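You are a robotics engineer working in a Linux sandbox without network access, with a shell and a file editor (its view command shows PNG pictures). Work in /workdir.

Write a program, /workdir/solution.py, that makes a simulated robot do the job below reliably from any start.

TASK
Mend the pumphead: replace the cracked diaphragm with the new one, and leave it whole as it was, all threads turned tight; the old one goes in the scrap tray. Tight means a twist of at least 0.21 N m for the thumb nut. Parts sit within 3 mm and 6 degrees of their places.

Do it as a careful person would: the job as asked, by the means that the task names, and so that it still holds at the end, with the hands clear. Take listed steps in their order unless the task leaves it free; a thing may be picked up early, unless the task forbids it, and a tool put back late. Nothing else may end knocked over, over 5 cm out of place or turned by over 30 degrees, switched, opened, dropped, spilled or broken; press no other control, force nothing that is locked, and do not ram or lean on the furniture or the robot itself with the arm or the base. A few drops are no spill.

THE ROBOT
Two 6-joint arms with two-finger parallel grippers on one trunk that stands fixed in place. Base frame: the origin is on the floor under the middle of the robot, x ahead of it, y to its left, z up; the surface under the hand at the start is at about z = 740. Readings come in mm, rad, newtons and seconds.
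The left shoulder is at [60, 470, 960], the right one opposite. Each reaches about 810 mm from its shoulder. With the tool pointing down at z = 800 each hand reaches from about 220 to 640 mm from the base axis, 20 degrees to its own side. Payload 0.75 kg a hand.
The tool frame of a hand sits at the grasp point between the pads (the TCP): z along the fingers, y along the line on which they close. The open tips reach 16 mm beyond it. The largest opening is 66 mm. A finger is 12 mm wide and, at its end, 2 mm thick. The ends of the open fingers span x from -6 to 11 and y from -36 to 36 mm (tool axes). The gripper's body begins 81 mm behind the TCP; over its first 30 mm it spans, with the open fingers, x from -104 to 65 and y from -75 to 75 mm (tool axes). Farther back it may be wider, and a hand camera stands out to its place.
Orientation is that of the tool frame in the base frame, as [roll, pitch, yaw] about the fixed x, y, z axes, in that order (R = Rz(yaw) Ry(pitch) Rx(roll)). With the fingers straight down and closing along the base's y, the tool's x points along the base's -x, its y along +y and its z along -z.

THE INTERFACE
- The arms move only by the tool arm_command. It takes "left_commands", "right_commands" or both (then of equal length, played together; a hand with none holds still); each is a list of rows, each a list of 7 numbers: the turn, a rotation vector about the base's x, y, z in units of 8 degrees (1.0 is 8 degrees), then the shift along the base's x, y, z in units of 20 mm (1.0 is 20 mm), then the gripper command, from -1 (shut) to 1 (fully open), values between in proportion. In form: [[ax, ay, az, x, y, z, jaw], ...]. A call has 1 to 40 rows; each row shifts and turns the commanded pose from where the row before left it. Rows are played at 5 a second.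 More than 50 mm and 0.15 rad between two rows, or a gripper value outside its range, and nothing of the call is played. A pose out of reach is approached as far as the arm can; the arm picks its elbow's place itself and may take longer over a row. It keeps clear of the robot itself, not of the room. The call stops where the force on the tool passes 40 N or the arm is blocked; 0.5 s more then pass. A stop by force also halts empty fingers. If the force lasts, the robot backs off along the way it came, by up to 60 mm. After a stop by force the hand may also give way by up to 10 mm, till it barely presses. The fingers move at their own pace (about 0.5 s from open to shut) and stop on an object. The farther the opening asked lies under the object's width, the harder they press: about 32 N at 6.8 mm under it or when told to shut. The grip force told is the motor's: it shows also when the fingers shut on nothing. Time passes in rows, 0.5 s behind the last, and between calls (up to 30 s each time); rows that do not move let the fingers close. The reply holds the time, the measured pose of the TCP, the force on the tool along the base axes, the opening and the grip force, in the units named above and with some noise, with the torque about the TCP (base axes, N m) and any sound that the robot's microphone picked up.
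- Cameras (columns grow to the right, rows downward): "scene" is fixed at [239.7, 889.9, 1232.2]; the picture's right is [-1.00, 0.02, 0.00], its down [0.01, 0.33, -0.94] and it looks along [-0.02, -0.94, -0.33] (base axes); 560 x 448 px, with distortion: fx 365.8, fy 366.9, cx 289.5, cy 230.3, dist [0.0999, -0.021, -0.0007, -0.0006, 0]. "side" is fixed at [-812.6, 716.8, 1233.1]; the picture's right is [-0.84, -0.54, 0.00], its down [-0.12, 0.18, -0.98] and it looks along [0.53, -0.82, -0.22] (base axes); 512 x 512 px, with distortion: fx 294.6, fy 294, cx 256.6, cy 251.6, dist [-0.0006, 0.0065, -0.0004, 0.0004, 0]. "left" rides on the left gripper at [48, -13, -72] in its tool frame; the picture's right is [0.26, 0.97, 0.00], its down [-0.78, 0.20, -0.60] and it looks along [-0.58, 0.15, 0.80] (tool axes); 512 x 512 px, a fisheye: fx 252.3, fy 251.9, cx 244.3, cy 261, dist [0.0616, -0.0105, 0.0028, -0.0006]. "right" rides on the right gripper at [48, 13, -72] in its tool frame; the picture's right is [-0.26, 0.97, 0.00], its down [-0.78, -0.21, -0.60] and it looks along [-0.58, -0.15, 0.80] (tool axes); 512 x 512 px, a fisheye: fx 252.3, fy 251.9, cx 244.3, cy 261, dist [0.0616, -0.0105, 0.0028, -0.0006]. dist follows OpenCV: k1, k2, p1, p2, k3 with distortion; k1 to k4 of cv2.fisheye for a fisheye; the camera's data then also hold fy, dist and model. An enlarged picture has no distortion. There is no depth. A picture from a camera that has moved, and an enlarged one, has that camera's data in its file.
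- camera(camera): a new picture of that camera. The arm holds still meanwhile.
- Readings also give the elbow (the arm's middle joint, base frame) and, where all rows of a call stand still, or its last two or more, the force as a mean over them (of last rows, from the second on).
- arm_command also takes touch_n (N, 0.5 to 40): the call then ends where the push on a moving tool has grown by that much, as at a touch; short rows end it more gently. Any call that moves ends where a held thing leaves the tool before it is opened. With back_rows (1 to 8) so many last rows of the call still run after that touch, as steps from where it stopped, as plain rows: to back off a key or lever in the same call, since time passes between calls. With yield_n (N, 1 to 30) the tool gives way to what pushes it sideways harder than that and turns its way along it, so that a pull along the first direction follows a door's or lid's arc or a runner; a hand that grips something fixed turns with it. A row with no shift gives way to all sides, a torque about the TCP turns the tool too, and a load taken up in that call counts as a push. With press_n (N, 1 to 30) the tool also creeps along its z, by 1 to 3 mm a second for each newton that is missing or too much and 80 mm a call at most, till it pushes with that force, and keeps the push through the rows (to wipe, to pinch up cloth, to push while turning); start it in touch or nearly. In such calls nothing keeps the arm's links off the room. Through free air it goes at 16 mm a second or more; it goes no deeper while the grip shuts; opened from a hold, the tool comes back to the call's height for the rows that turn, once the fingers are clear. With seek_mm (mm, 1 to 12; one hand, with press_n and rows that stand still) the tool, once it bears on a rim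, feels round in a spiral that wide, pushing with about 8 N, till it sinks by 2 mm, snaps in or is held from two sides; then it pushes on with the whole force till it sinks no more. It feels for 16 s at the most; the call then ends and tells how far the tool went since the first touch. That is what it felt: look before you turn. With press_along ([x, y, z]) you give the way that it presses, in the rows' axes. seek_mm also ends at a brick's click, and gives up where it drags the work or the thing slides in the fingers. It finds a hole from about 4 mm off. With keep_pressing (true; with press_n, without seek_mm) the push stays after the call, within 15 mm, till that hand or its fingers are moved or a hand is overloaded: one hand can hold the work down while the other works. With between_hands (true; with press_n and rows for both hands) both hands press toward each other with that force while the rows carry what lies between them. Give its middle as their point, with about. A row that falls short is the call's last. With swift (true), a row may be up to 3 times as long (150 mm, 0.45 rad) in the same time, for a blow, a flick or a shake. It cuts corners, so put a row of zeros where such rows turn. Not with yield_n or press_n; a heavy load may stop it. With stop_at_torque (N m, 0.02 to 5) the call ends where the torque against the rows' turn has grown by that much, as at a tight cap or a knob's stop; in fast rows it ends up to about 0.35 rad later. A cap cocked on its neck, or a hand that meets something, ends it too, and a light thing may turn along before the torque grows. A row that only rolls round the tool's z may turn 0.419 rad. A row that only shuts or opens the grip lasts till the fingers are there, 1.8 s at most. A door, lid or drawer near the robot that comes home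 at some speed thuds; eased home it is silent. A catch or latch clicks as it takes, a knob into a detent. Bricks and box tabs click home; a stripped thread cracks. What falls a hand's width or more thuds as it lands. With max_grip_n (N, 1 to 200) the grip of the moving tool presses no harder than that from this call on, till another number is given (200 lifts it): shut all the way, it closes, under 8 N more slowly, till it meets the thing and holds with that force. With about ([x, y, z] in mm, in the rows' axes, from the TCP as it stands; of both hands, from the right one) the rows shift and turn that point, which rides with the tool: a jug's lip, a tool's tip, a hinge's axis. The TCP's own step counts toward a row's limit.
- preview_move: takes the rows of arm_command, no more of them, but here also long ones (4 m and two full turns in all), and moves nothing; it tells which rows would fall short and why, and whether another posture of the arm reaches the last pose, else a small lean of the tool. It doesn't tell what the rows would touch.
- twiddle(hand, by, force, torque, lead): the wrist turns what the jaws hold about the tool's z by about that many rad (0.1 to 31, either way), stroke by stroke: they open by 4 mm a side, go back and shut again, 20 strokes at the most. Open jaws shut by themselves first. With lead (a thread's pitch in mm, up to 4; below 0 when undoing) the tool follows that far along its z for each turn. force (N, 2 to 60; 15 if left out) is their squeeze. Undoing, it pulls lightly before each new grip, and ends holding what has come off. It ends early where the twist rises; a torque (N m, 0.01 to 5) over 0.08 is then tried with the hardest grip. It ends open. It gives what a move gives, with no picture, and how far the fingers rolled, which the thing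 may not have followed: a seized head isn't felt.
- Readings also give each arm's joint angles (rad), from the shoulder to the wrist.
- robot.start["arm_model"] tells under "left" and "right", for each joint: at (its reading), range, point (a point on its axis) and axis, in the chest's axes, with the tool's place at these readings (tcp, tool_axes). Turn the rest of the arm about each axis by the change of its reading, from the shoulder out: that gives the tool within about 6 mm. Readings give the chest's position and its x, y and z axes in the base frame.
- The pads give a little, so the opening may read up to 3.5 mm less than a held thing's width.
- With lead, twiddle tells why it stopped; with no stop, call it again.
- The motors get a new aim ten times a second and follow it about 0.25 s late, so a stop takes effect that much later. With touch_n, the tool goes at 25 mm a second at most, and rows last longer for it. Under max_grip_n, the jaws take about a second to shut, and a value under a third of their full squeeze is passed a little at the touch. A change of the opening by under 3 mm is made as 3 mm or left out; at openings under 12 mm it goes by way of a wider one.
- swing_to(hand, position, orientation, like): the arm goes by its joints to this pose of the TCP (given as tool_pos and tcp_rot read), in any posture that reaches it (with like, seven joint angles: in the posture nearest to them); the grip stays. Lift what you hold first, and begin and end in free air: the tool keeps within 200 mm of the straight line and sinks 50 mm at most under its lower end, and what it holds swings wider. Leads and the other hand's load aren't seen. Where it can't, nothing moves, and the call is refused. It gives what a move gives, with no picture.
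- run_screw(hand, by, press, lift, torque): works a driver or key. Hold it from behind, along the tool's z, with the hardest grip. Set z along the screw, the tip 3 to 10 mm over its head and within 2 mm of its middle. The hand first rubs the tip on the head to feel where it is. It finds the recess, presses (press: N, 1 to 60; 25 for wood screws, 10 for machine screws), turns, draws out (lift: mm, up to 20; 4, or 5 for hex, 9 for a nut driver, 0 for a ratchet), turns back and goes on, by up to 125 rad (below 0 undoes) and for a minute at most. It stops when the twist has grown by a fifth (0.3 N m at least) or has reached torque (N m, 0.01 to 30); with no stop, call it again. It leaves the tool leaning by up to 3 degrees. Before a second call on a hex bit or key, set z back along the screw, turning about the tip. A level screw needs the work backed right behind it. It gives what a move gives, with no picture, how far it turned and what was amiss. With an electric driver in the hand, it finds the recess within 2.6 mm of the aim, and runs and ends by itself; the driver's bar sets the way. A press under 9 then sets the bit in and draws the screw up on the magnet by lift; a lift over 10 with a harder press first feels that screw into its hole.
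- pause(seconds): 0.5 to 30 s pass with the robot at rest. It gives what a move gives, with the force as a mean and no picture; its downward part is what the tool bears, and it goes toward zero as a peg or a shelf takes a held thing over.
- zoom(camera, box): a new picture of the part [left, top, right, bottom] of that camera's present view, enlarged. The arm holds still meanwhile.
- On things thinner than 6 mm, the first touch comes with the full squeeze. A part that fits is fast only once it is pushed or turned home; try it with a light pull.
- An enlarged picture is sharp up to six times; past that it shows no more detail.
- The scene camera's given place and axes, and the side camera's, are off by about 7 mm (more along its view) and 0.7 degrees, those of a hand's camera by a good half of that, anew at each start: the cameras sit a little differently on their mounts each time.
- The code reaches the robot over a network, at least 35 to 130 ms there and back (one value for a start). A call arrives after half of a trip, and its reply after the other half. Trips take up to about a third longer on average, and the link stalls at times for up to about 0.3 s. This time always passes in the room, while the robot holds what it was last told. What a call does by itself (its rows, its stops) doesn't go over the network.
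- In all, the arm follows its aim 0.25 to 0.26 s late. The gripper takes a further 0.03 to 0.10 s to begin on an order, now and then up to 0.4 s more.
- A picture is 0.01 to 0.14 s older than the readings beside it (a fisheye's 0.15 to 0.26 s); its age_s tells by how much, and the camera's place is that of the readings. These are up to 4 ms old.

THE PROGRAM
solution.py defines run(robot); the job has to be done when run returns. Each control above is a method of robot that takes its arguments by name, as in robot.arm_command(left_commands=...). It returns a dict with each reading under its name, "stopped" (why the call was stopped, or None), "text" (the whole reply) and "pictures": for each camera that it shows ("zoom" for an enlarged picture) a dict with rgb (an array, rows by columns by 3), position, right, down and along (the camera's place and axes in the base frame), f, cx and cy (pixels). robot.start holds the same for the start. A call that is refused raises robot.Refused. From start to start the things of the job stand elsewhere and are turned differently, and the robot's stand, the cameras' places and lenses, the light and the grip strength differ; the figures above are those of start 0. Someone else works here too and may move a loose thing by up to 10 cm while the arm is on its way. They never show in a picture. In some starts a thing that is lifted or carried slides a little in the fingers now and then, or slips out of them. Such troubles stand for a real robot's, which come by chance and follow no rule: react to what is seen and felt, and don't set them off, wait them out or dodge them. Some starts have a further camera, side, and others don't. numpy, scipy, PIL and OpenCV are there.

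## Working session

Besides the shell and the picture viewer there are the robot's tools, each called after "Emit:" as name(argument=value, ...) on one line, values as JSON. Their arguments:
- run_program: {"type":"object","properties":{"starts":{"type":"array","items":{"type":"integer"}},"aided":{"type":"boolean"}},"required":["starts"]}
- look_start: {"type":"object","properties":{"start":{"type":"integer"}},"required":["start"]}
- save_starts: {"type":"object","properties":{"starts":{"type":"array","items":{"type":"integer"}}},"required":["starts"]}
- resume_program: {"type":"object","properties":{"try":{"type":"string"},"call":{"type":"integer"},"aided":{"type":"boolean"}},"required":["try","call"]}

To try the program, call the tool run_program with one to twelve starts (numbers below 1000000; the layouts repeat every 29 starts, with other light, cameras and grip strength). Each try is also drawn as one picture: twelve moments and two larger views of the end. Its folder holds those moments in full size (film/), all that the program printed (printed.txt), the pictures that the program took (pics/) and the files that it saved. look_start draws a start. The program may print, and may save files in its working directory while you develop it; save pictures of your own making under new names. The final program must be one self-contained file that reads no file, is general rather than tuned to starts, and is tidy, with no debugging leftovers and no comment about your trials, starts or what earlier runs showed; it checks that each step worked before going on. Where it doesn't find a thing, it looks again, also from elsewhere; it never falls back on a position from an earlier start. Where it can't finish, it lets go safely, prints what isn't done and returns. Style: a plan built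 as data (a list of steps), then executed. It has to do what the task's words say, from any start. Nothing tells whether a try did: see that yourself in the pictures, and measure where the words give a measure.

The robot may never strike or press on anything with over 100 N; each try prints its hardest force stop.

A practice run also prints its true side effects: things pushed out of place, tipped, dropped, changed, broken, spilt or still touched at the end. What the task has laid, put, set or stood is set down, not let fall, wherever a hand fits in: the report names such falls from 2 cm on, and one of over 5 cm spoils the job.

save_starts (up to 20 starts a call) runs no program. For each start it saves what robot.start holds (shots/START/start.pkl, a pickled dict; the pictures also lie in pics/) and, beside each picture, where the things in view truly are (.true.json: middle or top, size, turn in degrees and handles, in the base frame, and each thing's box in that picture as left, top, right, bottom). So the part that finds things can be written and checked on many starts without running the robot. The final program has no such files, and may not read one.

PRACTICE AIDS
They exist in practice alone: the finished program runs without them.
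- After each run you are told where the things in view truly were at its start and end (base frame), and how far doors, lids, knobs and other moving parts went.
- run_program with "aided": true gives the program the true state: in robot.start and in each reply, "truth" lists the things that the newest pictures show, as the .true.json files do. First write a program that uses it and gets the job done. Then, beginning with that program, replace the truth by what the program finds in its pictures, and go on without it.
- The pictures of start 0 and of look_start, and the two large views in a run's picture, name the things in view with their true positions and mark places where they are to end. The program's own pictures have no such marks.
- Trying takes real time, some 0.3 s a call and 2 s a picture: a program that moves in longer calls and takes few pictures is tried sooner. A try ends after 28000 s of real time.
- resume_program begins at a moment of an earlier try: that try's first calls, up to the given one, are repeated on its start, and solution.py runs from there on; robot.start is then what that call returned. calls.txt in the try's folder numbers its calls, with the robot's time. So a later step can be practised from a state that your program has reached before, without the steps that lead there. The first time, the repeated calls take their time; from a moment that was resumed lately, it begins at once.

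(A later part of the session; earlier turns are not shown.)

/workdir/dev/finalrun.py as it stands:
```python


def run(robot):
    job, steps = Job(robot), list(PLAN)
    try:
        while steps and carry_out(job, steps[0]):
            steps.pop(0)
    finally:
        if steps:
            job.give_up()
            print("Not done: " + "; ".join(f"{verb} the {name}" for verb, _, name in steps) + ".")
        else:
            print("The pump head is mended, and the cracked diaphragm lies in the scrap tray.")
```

Emit:
run_program(starts=[23,3,4,6,8,10], aided=true)

```text
start 23: the program crashed; ended at 0 s after 0 calls; force stops 0; side effects: none; picture: runs/031_start23/film.png
truly, at the start (base frame, mm): new diaphragm middle [318.0, 309.0, 752.0], turned -92.0 degrees; valve plate middle [382.0, 70.0, 844.0], turned -90.0 degrees; head cover middle [382.0, 70.0, 862.0], turned -90.0 degrees; thumb nut middle [382.0, 109.0, 878.0], turned -90.0 degrees; thumb nut middle [382.0, 31.0, 878.0], turned -90.0 degrees; scrap tray top [392.0, -165.0, 744.0], turned 90.0 degrees; spare pump middle [382.0, 30.0, 810.0], turned -90.0 degrees; spares block middle [382.0, 240.0, 748.0], turned -90.0 degrees; scrap tray middle [392.0, -165.0, 752.0], turned -90.0 degrees; blue plug middle [403.0, 399.0, 746.0], turned 90.0 degrees; blue plug middle [403.0, 446.0, 746.0], turned 90.0 degrees; blue lead middle [309.0, 423.0, 743.0]; blue plug middle [403.0, 494.0, 746.0], turned 90.0 degrees; cold pack middle [352.0, -340.0, 748.0], turned -95.0 degrees; blue lead middle [309.0, 518.0, 743.0]; blue plug middle [403.0, 541.0, 746.0], turned 90.0 degrees
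truly, at the end (base frame, mm): new diaphragm middle [318.0, 309.0, 752.0], turned -92.0 degrees; valve plate middle [382.0, 70.0, 844.0], turned -90.0 degrees; head cover middle [382.0, 70.0, 862.0], turned -90.0 degrees; thumb nut middle [382.0, 109.0, 878.0], turned -90.0 degrees; thumb nut middle [382.0, 31.0, 878.0], turned -90.0 degrees; scrap tray top [392.0, -165.0, 744.0], turned 90.0 degrees; spare pump middle [382.0, 30.0, 810.0], turned -90.0 degrees; spares block middle [382.0, 240.0, 748.0], turned -90.0 degrees; scrap tray middle [392.0, -165.0, 752.0], turned -90.0 degrees; blue plug middle [403.0, 399.0, 746.0], turned 90.0 degrees; blue plug middle [403.0, 446.0, 746.0], turned 90.0 degrees; blue lead middle [309.0, 423.0, 743.0]; blue plug middle [403.0, 494.0, 746.0], turned 90.0 degrees; cold pack middle [352.0, -340.0, 748.0], turned -95.0 degrees; blue lead middle [309.0, 518.0, 743.0]; blue plug middle [403.0, 541.0, 746.0], turned 90.0 degrees
Traceback (most recent call last):
  File "solution.py", line 1929, in run
    pickle.dump(dump(job),open(f'state{k}.pkl','wb')); note('=== STEP',k,step[0],step[2],round(time.time()-t0),round(time.process_time()))
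                                                       ~~~~^^^^^^^^^^^^^^^^^^^^^^^^^^^^^^^^^^^^^^^^^^^^^^^^^^^^^^^^^^^^^^^^^^^^^^^^^^^^^^^
  File "solution.py", line 19, in note
    if LOG: print(LOG.n,*[round(float(x),2) if isinstance(x,(float,np.floating)) else x for x in a],file=LOG.t,flush=True)
            ~~~~~^^^^^^^^^^^^^^^^^^^^^^^^^^^^^^^^^^^^^^^^^^^^^^^^^^^^^^^^^^^^^^^^^^^^^^^^^^^^^^^^^^^^^^^^^^^^^^^^^^^^^^^^^
TypeError: print() got an unexpected keyword argument 'file'

start 3: the program crashed; ended at 0 s after 0 calls; force stops 0; side effects: none; picture: runs/031_start3/film.png
truly, at the start (base frame, mm): new diaphragm middle [329.0, 176.0, 753.0], turned -49.0 degrees; valve plate middle [432.0, 70.0, 844.0], turned -90.0 degrees; head cover middle [432.0, 70.0, 862.0], turned -90.0 degrees; thumb nut middle [432.0, 109.0, 878.0], turned -90.0 degrees; thumb nut middle [432.0, 31.0, 878.0], turned -90.0 degrees; scrap tray top [442.0, -165.0, 744.0], turned 90.0 degrees; spare pump middle [432.0, 30.0, 810.0], turned -90.0 degrees; scrap tray middle [442.0, -165.0, 752.0], turned -90.0 degrees; spares block middle [408.0, 190.0, 748.0], turned -80.0 degrees; cold pack middle [402.0, -340.0, 748.0], turned -95.0 degrees
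truly, at the end (base frame, mm): new diaphragm middle [329.0, 176.0, 753.0], turned -49.0 degrees; valve plate middle [432.0, 70.0, 844.0], turned -90.0 degrees; head cover middle [432.0, 70.0, 862.0], turned -90.0 degrees; thumb nut middle [432.0, 109.0, 878.0], turned -90.0 degrees; thumb nut middle [432.0, 31.0, 878.0], turned -90.0 degrees; scrap tray top [442.0, -165.0, 744.0], turned 90.0 degrees; spare pump middle [432.0, 30.0, 810.0], turned -90.0 degrees; scrap tray middle [442.0, -165.0, 752.0], turned -90.0 degrees; spares block middle [408.0, 190.0, 748.0], turned -80.0 degrees; cold pack middle [402.0, -340.0, 748.0], turned -95.0 degrees
Traceback (most recent call last):
  File "solution.py", line 1929, in run
    pickle.dump(dump(job),open(f'state{k}.pkl','wb')); note('=== STEP',k,step[0],step[2],round(time.time()-t0),round(time.process_time()))
                                                       ~~~~^^^^^^^^^^^^^^^^^^^^^^^^^^^^^^^^^^^^^^^^^^^^^^^^^^^^^^^^^^^^^^^^^^^^^^^^^^^^^^^
  File "solution.py", line 19, in note
    if LOG: print(LOG.n,*[round(float(x),2) if isinstance(x,(float,np.floating)) else x for x in a],file=LOG.t,flush=True)
            ~~~~~^^^^^^^^^^^^^^^^^^^^^^^^^^^^^^^^^^^^^^^^^^^^^^^^^^^^^^^^^^^^^^^^^^^^^^^^^^^^^^^^^^^^^^^^^^^^^^^^^^^^^^^^^
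TypeError: print() got an unexpected keyword argument 'file'

start 4: the program crashed; ended at 0 s after 0 calls; force stops 0; side effects: none; picture: runs/031_start4/film.png
truly, at the start (base frame, mm): new diaphragm middle [315.0, 222.0, 752.0], turned 144.0 degrees; valve plate middle [432.0, 120.0, 844.0], turned -90.0 degrees; head cover middle [432.0, 120.0, 862.0], turned -90.0 degrees; thumb nut middle [432.0, 159.0, 878.0], turned -90.0 degrees; thumb nut middle [432.0, 81.0, 878.0], turned -90.0 degrees; scrap tray top [442.0, -115.0, 744.0], turned 90.0 degrees; spares block middle [432.0, 290.0, 748.0], turned -90.0 degrees; spare pump middle [432.0, 80.0, 810.0], turned -90.0 degrees; blue plug middle [453.0, 450.0, 746.0], turned 90.0 degrees; blue lead middle [358.0, 473.0, 743.0]; scrap tray middle [442.0, -115.0, 752.0], turned -90.0 degrees; blue plug middle [453.0, 496.0, 746.0], turned 90.0 degrees; leaflet middle [706.0, 226.0, 873.0], turned -93.0 degrees; blue plug middle [453.0, 545.0, 746.0], turned 90.0 degrees; cold pack middle [402.0, -290.0, 748.0], turned -95.0 degrees; blue lead middle [358.0, 568.0, 743.0]
truly, at the end (base frame, mm): new diaphragm middle [315.0, 222.0, 752.0], turned 144.0 degrees; valve plate middle [432.0, 120.0, 844.0], turned -90.0 degrees; head cover middle [432.0, 120.0, 862.0], turned -90.0 degrees; thumb nut middle [432.0, 159.0, 878.0], turned -90.0 degrees; thumb nut middle [432.0, 81.0, 878.0], turned -90.0 degrees; scrap tray top [442.0, -115.0, 744.0], turned 90.0 degrees; spares block middle [432.0, 290.0, 748.0], turned -90.0 degrees; spare pump middle [432.0, 80.0, 810.0], turned -90.0 degrees; blue plug middle [453.0, 450.0, 746.0], turned 90.0 degrees; blue lead middle [358.0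, 473.0, 743.0]; scrap tray middle [442.0, -115.0, 752.0], turned -90.0 degrees; blue plug middle [453.0, 496.0, 746.0], turned 90.0 degrees; leaflet middle [706.0, 226.0, 873.0], turned -93.0 degrees; blue plug middle [453.0, 545.0, 746.0], turned 90.0 degrees; cold pack middle [402.0, -290.0, 748.0], turned -95.0 degrees; blue lead middle [358.0, 568.0, 743.0]
Traceback (most recent call last):
  File "solution.py", line 1929, in run
    pickle.dump(dump(job),open(f'state{k}.pkl','wb')); note('=== STEP',k,step[0],step[2],round(time.time()-t0),round(time.process_time()))
                                                       ~~~~^^^^^^^^^^^^^^^^^^^^^^^^^^^^^^^^^^^^^^^^^^^^^^^^^^^^^^^^^^^^^^^^^^^^^^^^^^^^^^^
  File "solution.py", line 19, in note
    if LOG: print(LOG.n,*[round(float(x),2) if isinstance(x,(float,np.floating)) else x for x in a],file=LOG.t,flush=True)
            ~~~~~^^^^^^^^^^^^^^^^^^^^^^^^^^^^^^^^^^^^^^^^^^^^^^^^^^^^^^^^^^^^^^^^^^^^^^^^^^^^^^^^^^^^^^^^^^^^^^^^^^^^^^^^^
TypeError: print() got an unexpected keyword argument 'file'

start 6: the program crashed; ended at 0 s after 0 calls; force stops 0; side effects: none; picture: runs/031_start6/film.png
truly, at the start (base frame, mm): new diaphragm middle [345.0, 211.0, 752.0], turned 17.0 degrees; valve plate middle [382.0, -30.0, 844.0], turned -90.0 degrees; head cover middle [382.0, -30.0, 862.0], turned -90.0 degrees; thumb nut middle [382.0, 9.0, 878.0], turned -90.0 degrees; thumb nut middle [382.0, -69.0, 878.0], turned -90.0 degrees; scrap tray top [392.0, -265.0, 744.0], turned 90.0 degrees; scrap tray middle [392.0, -265.0, 752.0], turned -90.0 degrees; leaflet middle [586.0, -127.0, 873.0], turned -92.0 degrees; spare pump middle [382.0, -70.0, 810.0], turned -90.0 degrees; sample case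 middle [462.0, -440.0, 749.0], turned -86.0 degrees; cold pack middle [352.0, -440.0, 748.0], turned -95.0 degrees; spares block middle [382.0, 140.0, 748.0], turned -90.0 degrees; brown mailer left inner wall middle [369.0, -556.0, 741.0], turned to 0.0 degrees (shut 90.0, open 0.0); blue lead middle [309.0, 323.0, 743.0]; blue plug middle [403.0, 299.0, 746.0], turned 90.0 degrees
truly, at the end (base frame, mm): new diaphragm middle [345.0, 211.0, 752.0], turned 17.0 degrees; valve plate middle [382.0, -30.0, 844.0], turned -90.0 degrees; head cover middle [382.0, -30.0, 862.0], turned -90.0 degrees; thumb nut middle [382.0, 9.0, 878.0], turned -90.0 degrees; thumb nut middle [382.0, -69.0, 878.0], turned -90.0 degrees; scrap tray top [392.0, -265.0, 744.0], turned 90.0 degrees; scrap tray middle [392.0, -265.0, 752.0], turned -90.0 degrees; leaflet middle [586.0, -127.0, 873.0], turned -92.0 degrees; spare pump middle [382.0, -70.0, 810.0], turned -90.0 degrees; sample case middle [462.0, -440.0, 749.0], turned -86.0 degrees; cold pack middle [352.0, -440.0, 748.0], turned -95.0 degrees; spares block middle [382.0, 140.0, 748.0], turned -90.0 degrees; brown mailer left inner wall middle [369.0, -556.0, 741.0], turned to 0.0 degrees (shut 90.0, open 0.0); blue lead middle [309.0, 323.0, 743.0]; blue plug middle [403.0, 299.0, 746.0], turned 90.0 degrees
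truly, parts that move: brown mailer left inner wall turns from 90 (shut) to 0 (open) degrees: 0 at the start, 0 to 0 on the way, 0 at the end
Traceback (most recent call last):
  File "solution.py", line 1929, in run
    pickle.dump(dump(job),open(f'state{k}.pkl','wb')); note('=== STEP',k,step[0],step[2],round(time.time()-t0),round(time.process_time()))
                                                       ~~~~^^^^^^^^^^^^^^^^^^^^^^^^^^^^^^^^^^^^^^^^^^^^^^^^^^^^^^^^^^^^^^^^^^^^^^^^^^^^^^^
  File "solution.py", line 19, in note
    if LOG: print(LOG.n,*[round(float(x),2) if isinstance(x,(float,np.floating)) else x for x in a],file=LOG.t,flush=True)
            ~~~~~^^^^^^^^^^^^^^^^^^^^^^^^^^^^^^^^^^^^^^^^^^^^^^^^^^^^^^^^^^^^^^^^^^^^^^^^^^^^^^^^^^^^^^^^^^^^^^^^^^^^^^^^^
TypeError: print() got an unexpected keyword argument 'file'

start 8: the program crashed; ended at 0 s after 0 calls; force stops 0; side effects: none; picture: runs/031_start8/film.png
truly, at the start (base frame, mm): new diaphragm middle [324.0, -96.0, 752.0], turned -101.0 degrees; valve plate middle [432.0, -30.0, 844.0], turned -90.0 degrees; head cover middle [432.0, -30.0, 862.0], turned -90.0 degrees; thumb nut middle [432.0, 9.0, 878.0], turned -90.0 degrees; thumb nut middle [432.0, -69.0, 878.0], turned -90.0 degrees; scrap tray top [442.0, -265.0, 744.0], turned 90.0 degrees; spare pump middle [432.0, -70.0, 810.0], turned -90.0 degrees; spares block middle [432.0, 140.0, 748.0], turned -90.0 degrees; scrap tray middle [442.0, -265.0, 752.0], turned -90.0 degrees; blue plug middle [453.0, 299.0, 746.0], turned 90.0 degrees; leaflet middle [678.0, -34.0, 873.0], turned -90.0 degrees; blue lead middle [359.0, 323.0, 743.0]; blue plug middle [453.0, 346.0, 746.0], turned 90.0 degrees; cold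 pack middle [402.0, -440.0, 748.0], turned -95.0 degrees
truly, at the end (base frame, mm): new diaphragm middle [324.0, -96.0, 752.0], turned -101.0 degrees; valve plate middle [432.0, -30.0, 844.0], turned -90.0 degrees; head cover middle [432.0, -30.0, 862.0], turned -90.0 degrees; thumb nut middle [432.0, 9.0, 878.0], turned -90.0 degrees; thumb nut middle [432.0, -69.0, 878.0], turned -90.0 degrees; scrap tray top [442.0, -265.0, 744.0], turned 90.0 degrees; spare pump middle [432.0, -70.0, 810.0], turned -90.0 degrees; spares block middle [432.0, 140.0, 748.0], turned -90.0 degrees; scrap tray middle [442.0, -265.0, 752.0], turned -90.0 degrees; blue plug middle [453.0, 299.0, 746.0], turned 90.0 degrees; leaflet middle [678.0, -34.0, 873.0], turned -90.0 degrees; blue lead middle [359.0, 323.0, 743.0]; blue plug middle [453.0, 346.0, 746.0], turned 90.0 degrees; cold pack middle [402.0, -440.0, 748.0], turned -95.0 degrees
Traceback (most recent call last):
  File "solution.py", line 1929, in run
    pickle.dump(dump(job),open(f'state{k}.pkl','wb')); note('=== STEP',k,step[0],step[2],round(time.time()-t0),round(time.process_time()))
                                                       ~~~~^^^^^^^^^^^^^^^^^^^^^^^^^^^^^^^^^^^^^^^^^^^^^^^^^^^^^^^^^^^^^^^^^^^^^^^^^^^^^^^
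  File "solution.py", line 19, in note
    if LOG: print(LOG.n,*[round(float(x),2) if isinstance(x,(float,np.floating)) else x for x in a],file=LOG.t,flush=True)
            ~~~~~^^^^^^^^^^^^^^^^^^^^^^^^^^^^^^^^^^^^^^^^^^^^^^^^^^^^^^^^^^^^^^^^^^^^^^^^^^^^^^^^^^^^^^^^^^^^^^^^^^^^^^^^^
TypeError: print() got an unexpected keyword argument 'file'

start 10: the program crashed; ended at 0 s after 0 calls; force stops 0; side effects: none; picture: runs/031_start10/film.png
truly, at the start (base frame, mm): new diaphragm middle [286.0, 183.0, 752.0], turned -173.0 degrees; valve plate middle [382.0, 120.0, 844.0], turned -90.0 degrees; head cover middle [382.0, 120.0, 862.0], turned -90.0 degrees; thumb nut middle [382.0, 159.0, 878.0], turned -90.0 degrees; thumb nut middle [382.0, 81.0, 878.0], turned -90.0 degrees; scrap tray top [392.0, -115.0, 744.0], turned 90.0 degrees; spare pump middle [382.0, 80.0, 810.0], turned -90.0 degrees; scrap tray middle [392.0, -115.0, 752.0], turned -90.0 degrees; cold pack middle [352.0, -290.0, 748.0], turned -95.0 degrees; spares block middle [382.0, 290.0, 748.0], turned -90.0 degrees; sample case middle [462.0, -290.0, 749.0], turned -86.0 degrees; blue plug middle [403.0, 449.0, 746.0], turned 90.0 degrees; blue lead middle [309.0, 473.0, 743.0]; blue plug middle [403.0, 496.0, 746.0], turned 90.0 degrees
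truly, at the end (base frame, mm): new diaphragm middle [286.0, 183.0, 752.0], turned -173.0 degrees; valve plate middle [382.0, 120.0, 844.0], turned -90.0 degrees; head cover middle [382.0, 120.0, 862.0], turned -90.0 degrees; thumb nut middle [382.0, 159.0, 878.0], turned -90.0 degrees; thumb nut middle [382.0, 81.0, 878.0], turned -90.0 degrees; scrap tray top [392.0, -115.0, 744.0], turned 90.0 degrees; spare pump middle [382.0, 80.0, 810.0], turned -90.0 degrees; scrap tray middle [392.0, -115.0, 752.0], turned -90.0 degrees; cold pack middle [352.0, -290.0, 748.0], turned -95.0 degrees; spares block middle [382.0, 290.0, 748.0], turned -90.0 degrees; sample case middle [462.0, -290.0, 749.0], turned -86.0 degrees; blue plug middle [403.0, 449.0, 746.0], turned 90.0 degrees; blue lead middle [309.0, 473.0, 743.0]; blue plug middle [403.0, 496.0, 746.0], turned 90.0 degrees
Traceback (most recent call last):
  File "solution.py", line 1929, in run
    pickle.dump(dump(job),open(f'state{k}.pkl','wb')); note('=== STEP',k,step[0],step[2],round(time.time()-t0),round(time.process_time()))
                                                       ~~~~^^^^^^^^^^^^^^^^^^^^^^^^^^^^^^^^^^^^^^^^^^^^^^^^^^^^^^^^^^^^^^^^^^^^^^^^^^^^^^^
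  File "solution.py", line 19, in note
    if LOG: print(LOG.n,*[round(float(x),2) if isinstance(x,(float,np.floating)) else x for x in a],file=LOG.t,flush=True)
            ~~~~~^^^^^^^^^^^^^^^^^^^^^^^^^^^^^^^^^^^^^^^^^^^^^^^^^^^^^^^^^^^^^^^^^^^^^^^^^^^^^^^^^^^^^^^^^^^^^^^^^^^^^^^^^
TypeError: print() got an unexpected keyword argument 'file'
```

```bash
cd /workdir/dev && cat devrun.py && cat log.py && cat mk.sh && cat final.sh && wc -l *.py | tail -80 | head -100
```

```text
SHAPES={k:v for k,v in globals().items() if isinstance(v,Shape)}
def dump(job):
    d={k:v for k,v in vars(job).items() if k not in('arms','parts','views','troubles')}
    d['arms']=[{k:(v.name if isinstance(v,Part) else v) for k,v in vars(a).items() if k!='robot'} for a in job.arms]
    d['parts']={n:{k:(v.side if isinstance(v,Arm) else v) for k,v in vars(p).items() if k not in('shape','other_side')} for n,p in job.parts.items()}; d['origin']=ORIGIN[0]; d['start']={k:v for k,v in START[0].items()}
    return d
def restore(job,d):
    d=copy.deepcopy(d); ORIGIN[0]=d.pop('origin'); d.pop('start')
    for q,p in zip(job.parts.values(),d.pop('parts').values()): p.pop('name'); vars(q).update(p)
    for a,s in zip(job.arms,d.pop('arms')): 
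        if s['axes'][5]@s['tool'][:3,2]>0:
            s['axes'][5]*=-1; s['zero'][5]*=-1; s['q'][5]*=-1; s['errors'][11]*=-1
            for v in s['pump_views']:
                if v[0] is not s['q']: v[0][5]*=-1
        vars(a).update(s); a.part=a.part and job.parts[a.part]
    vars(job).update(d)
    for p in job.parts.values(): p.arm={a.side:a for a in job.arms}.get(p.arm)
START=[None]
DROPS=${DROPS}
ATTEMPTS=int('${TRIES}')
def print(*a):
    import builtins; s=' '.join(map(str,a)).replace('Trouble while trying to ','T ').replace('; the commanded pose is now the measured one','').replace(' the ',' ')
    if 'TEST' not in s: builtins.print(s)
def run(robot):
    robot=Log(robot); first=0; t0=time.time()
    if RESUME:
        first,state=RESUME[1],pickle.load(open(f'/workdir/runs/{RESUME[0]}/state{RESUME[1]}.pkl','rb')); robot.start=state['start']
    elif truth('head cover'): ORIGIN[0]=np.r_[truth('head cover')[0][0][:2],740]
    START[0]=dict(robot.start); START[0]['pictures']={k:v for k,v in robot.start['pictures'].items() if k in('left','right')}
    job=Job(robot)
    if RESUME: restore(job,state)
    rng=np.random.default_rng(int(robot.start['left_tool_pos'][0]*10)); drops=list(DROPS[rng.integers(len(DROPS))]); travel=Arm.travel
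    def dropping(arm,goal):
        if arm.part and k in drops and np.linalg.norm((goal-arm.pose)[:2,3])>60:
            drops.remove(k); A,B=arm.aloft(arm.pose),arm.aloft(goal); s=rng.uniform(0.05,0.95)
            travel(arm,arm.leaned(frame(A[:3,3]*s+B[:3,3]*(1-s),rot(rng.uniform(-.2,.2,3))@(A if s>.5 else B)[:3,:3]))); note('TEST DROP',arm.part.name,(arm.pose@arm.held)[:3,3]); arm.grip(66); arm.grip(0); raise Trouble('TEST')
        travel(arm,goal)
    Arm.travel=dropping
    for k,step in list(enumerate(PLAN))[first:LAST]:
        pickle.dump(dump(job),open(f'state{k}.pkl','wb')); note('=== STEP',k,step[0],step[2],round(time.time()-t0),round(time.process_time()))
        try:
            if 'carry_out' in globals():
                if not carry_out(job,step):
                    pickle.dump(dump(job),open(f'state99.pkl','wb')); print('GAVE UP',step[0],step[2]); job.give_up(); return
            else: step[1](job,*([job.parts[step[2]]] if step[2] else []))
        except Exception as e:
            note(traceback.format_exc()); print('FAILED',step[0],step[2],repr(e)); return
    note('=== END',round(time.time()-t0),round(time.process_time())); print('DONE')
import numpy as np, pickle, cv2, time
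class Log:
    def __init__(s,robot):
        s.r=robot; s.start=robot.start; s.Refused=robot.Refused; s.f=open('log.pkl','wb'); s.t=open('notes.txt','w'); s.n=0; s.truth=[]; s.put('start',{},robot.start)
        global LOG; LOG=s
    def put(s,name,kw,r):
        q=dict(r); q['pictures']={c:{**{k:v for k,v in p.items() if k!='rgb'},'png':cv2.imencode('.png',p['rgb'])[1]} for c,p in r.get('pictures',{}).items()}
        pickle.dump((s.n,name,kw,q),s.f); s.f.flush()
        if r.get('truth'): s.truth=r['truth']
        extra=[l for l in r['text'].split('\n') if not l.startswith(('left_','right_','chest','time','stops so far','stopped')) and 'joints allow' not in l]
        if name not in('camera','zoom') and (extra or r['stopped']): note('  >>',name,{k:v for k,v in kw.items() if 'commands' not in k},r['stopped'],extra)
    def __getattr__(s,name):
        def f(**kw):
            r=getattr(s.r,name)(**kw); s.n+=1; s.put(name,kw,r); return r
        return f
LOG=None
np.set_printoptions(precision=2,suppress=True,linewidth=200)
def note(*a):
    if LOG: print(LOG.n,*[round(float(x),2) if isinstance(x,(float,np.floating)) else x for x in a],file=LOG.t,flush=True)
def keep(name,obj):
    if LOG: pickle.dump((LOG.n,name,None,obj),LOG.f)
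def truth(name):
    return [(t['centre'],t['yaw'],t['tilt']) for t in LOG.truth if name in t['name'] and 'centre' in t]
import sys,copy,traceback
D=np.r_[1,1,1,57.3,57.3,57.3]
def WHO(): return sys._getframe(2).f_code.co_name+'<'+sys._getframe(3).f_code.co_name
ORIGIN=[None]
def TRUE(part):
    if ORIGIN[0] is None: return ''
    n='nut' if 'nut' in part.name else part.name
    return 'true '+' '.join(f'{np.rint(np.array(c)-ORIGIN[0]).astype(int)} y{y:.0f} t{t}' for c,y,t in truth(n))
#!/bin/bash
# mk.sh [run step [last]]
cd /workdir/dev
cat log.py head.py vis.py things.py arm.py job.py > lib.py
cp lib.py ../solution.py
if [ -n "$2" ]; then echo "RESUME=('$1',$2)"; grep "=== STEP $2 " ../runs/$1/notes.txt >&2; else echo "RESUME=None"; fi >> ../solution.py
echo "LAST=${3:-99}" >> ../solution.py
sed "s/\${DROPS}/${DROPS:-[[]]}/; s/\${TRIES}/${TRIES:-2}/" devrun.py | tee -a ../solution.py >> lib.py
python3 -c "import lib"
#!/bin/bash
cd /workdir/dev
{ cat head.py; tail -n +5 vis.py; cat things.py arm.py job.py finalrun.py; } | grep -v '# dev$' > final.py
python3 -c "import final" && cp final.py ../solution.py && wc ../solution.py
awk 'length>130{print FILENAME": "FNR": "length}' final.py
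   309 arm.py
    50 devrun.py
    34 dims.py
    25 e1.py
    20 e10.py
    20 e11.py
    17 e12.py
    10 e13.py
    13 e2.py
    70 e3.py
    72 e4.py
    14 e5.py
    61 e6.py
    22 e7.py
    14 e8.py
    16 e9.py
    15 ed.py
  1725 final.py
    13 finalrun.py
    12 head.py
   998 job.py
    10 kin.py
  1935 lib.py
    33 lib0.py
    31 log.py
    32 model.py
    26 model2.py
    18 mp.py
    13 ov.py
     7 rd.py
    20 rj.py
    33 rk.py
    17 rl.py
    31 rm.py
     9 sh.py
    17 sl.py
    20 t1.py
    15 t10.py
    41 t11.py
    13 t12.py
     6 t13.py
     9 t2.py
    13 t20.py
    22 t21.py
    28 t3.py
    19 t30.py
    25 t31.py
    10 t32.py
    16 t33.py
    10 t34.py
    21 t4.py
     8 t40.py
    13 t41.py
    12 t42.py
    17 t43.py
    35 t44.py
     7 t45.py
     6 t46.py
     6 t47.py
    11 t48.py
    25 t49.py
     9 t5.py
    30 t50.py
    12 t51.py
    21 t52.py
    31 t6.py
    20 t60.py
    28 t61.py
    12 t62.py
    18 t63.py
    13 t64.py
     9 t65.py
     7 t7.py
    23 t8.py
    23 t9.py
   216 things.py
     9 tr.py
    23 util.py
   319 vis.py
  6993 total
```

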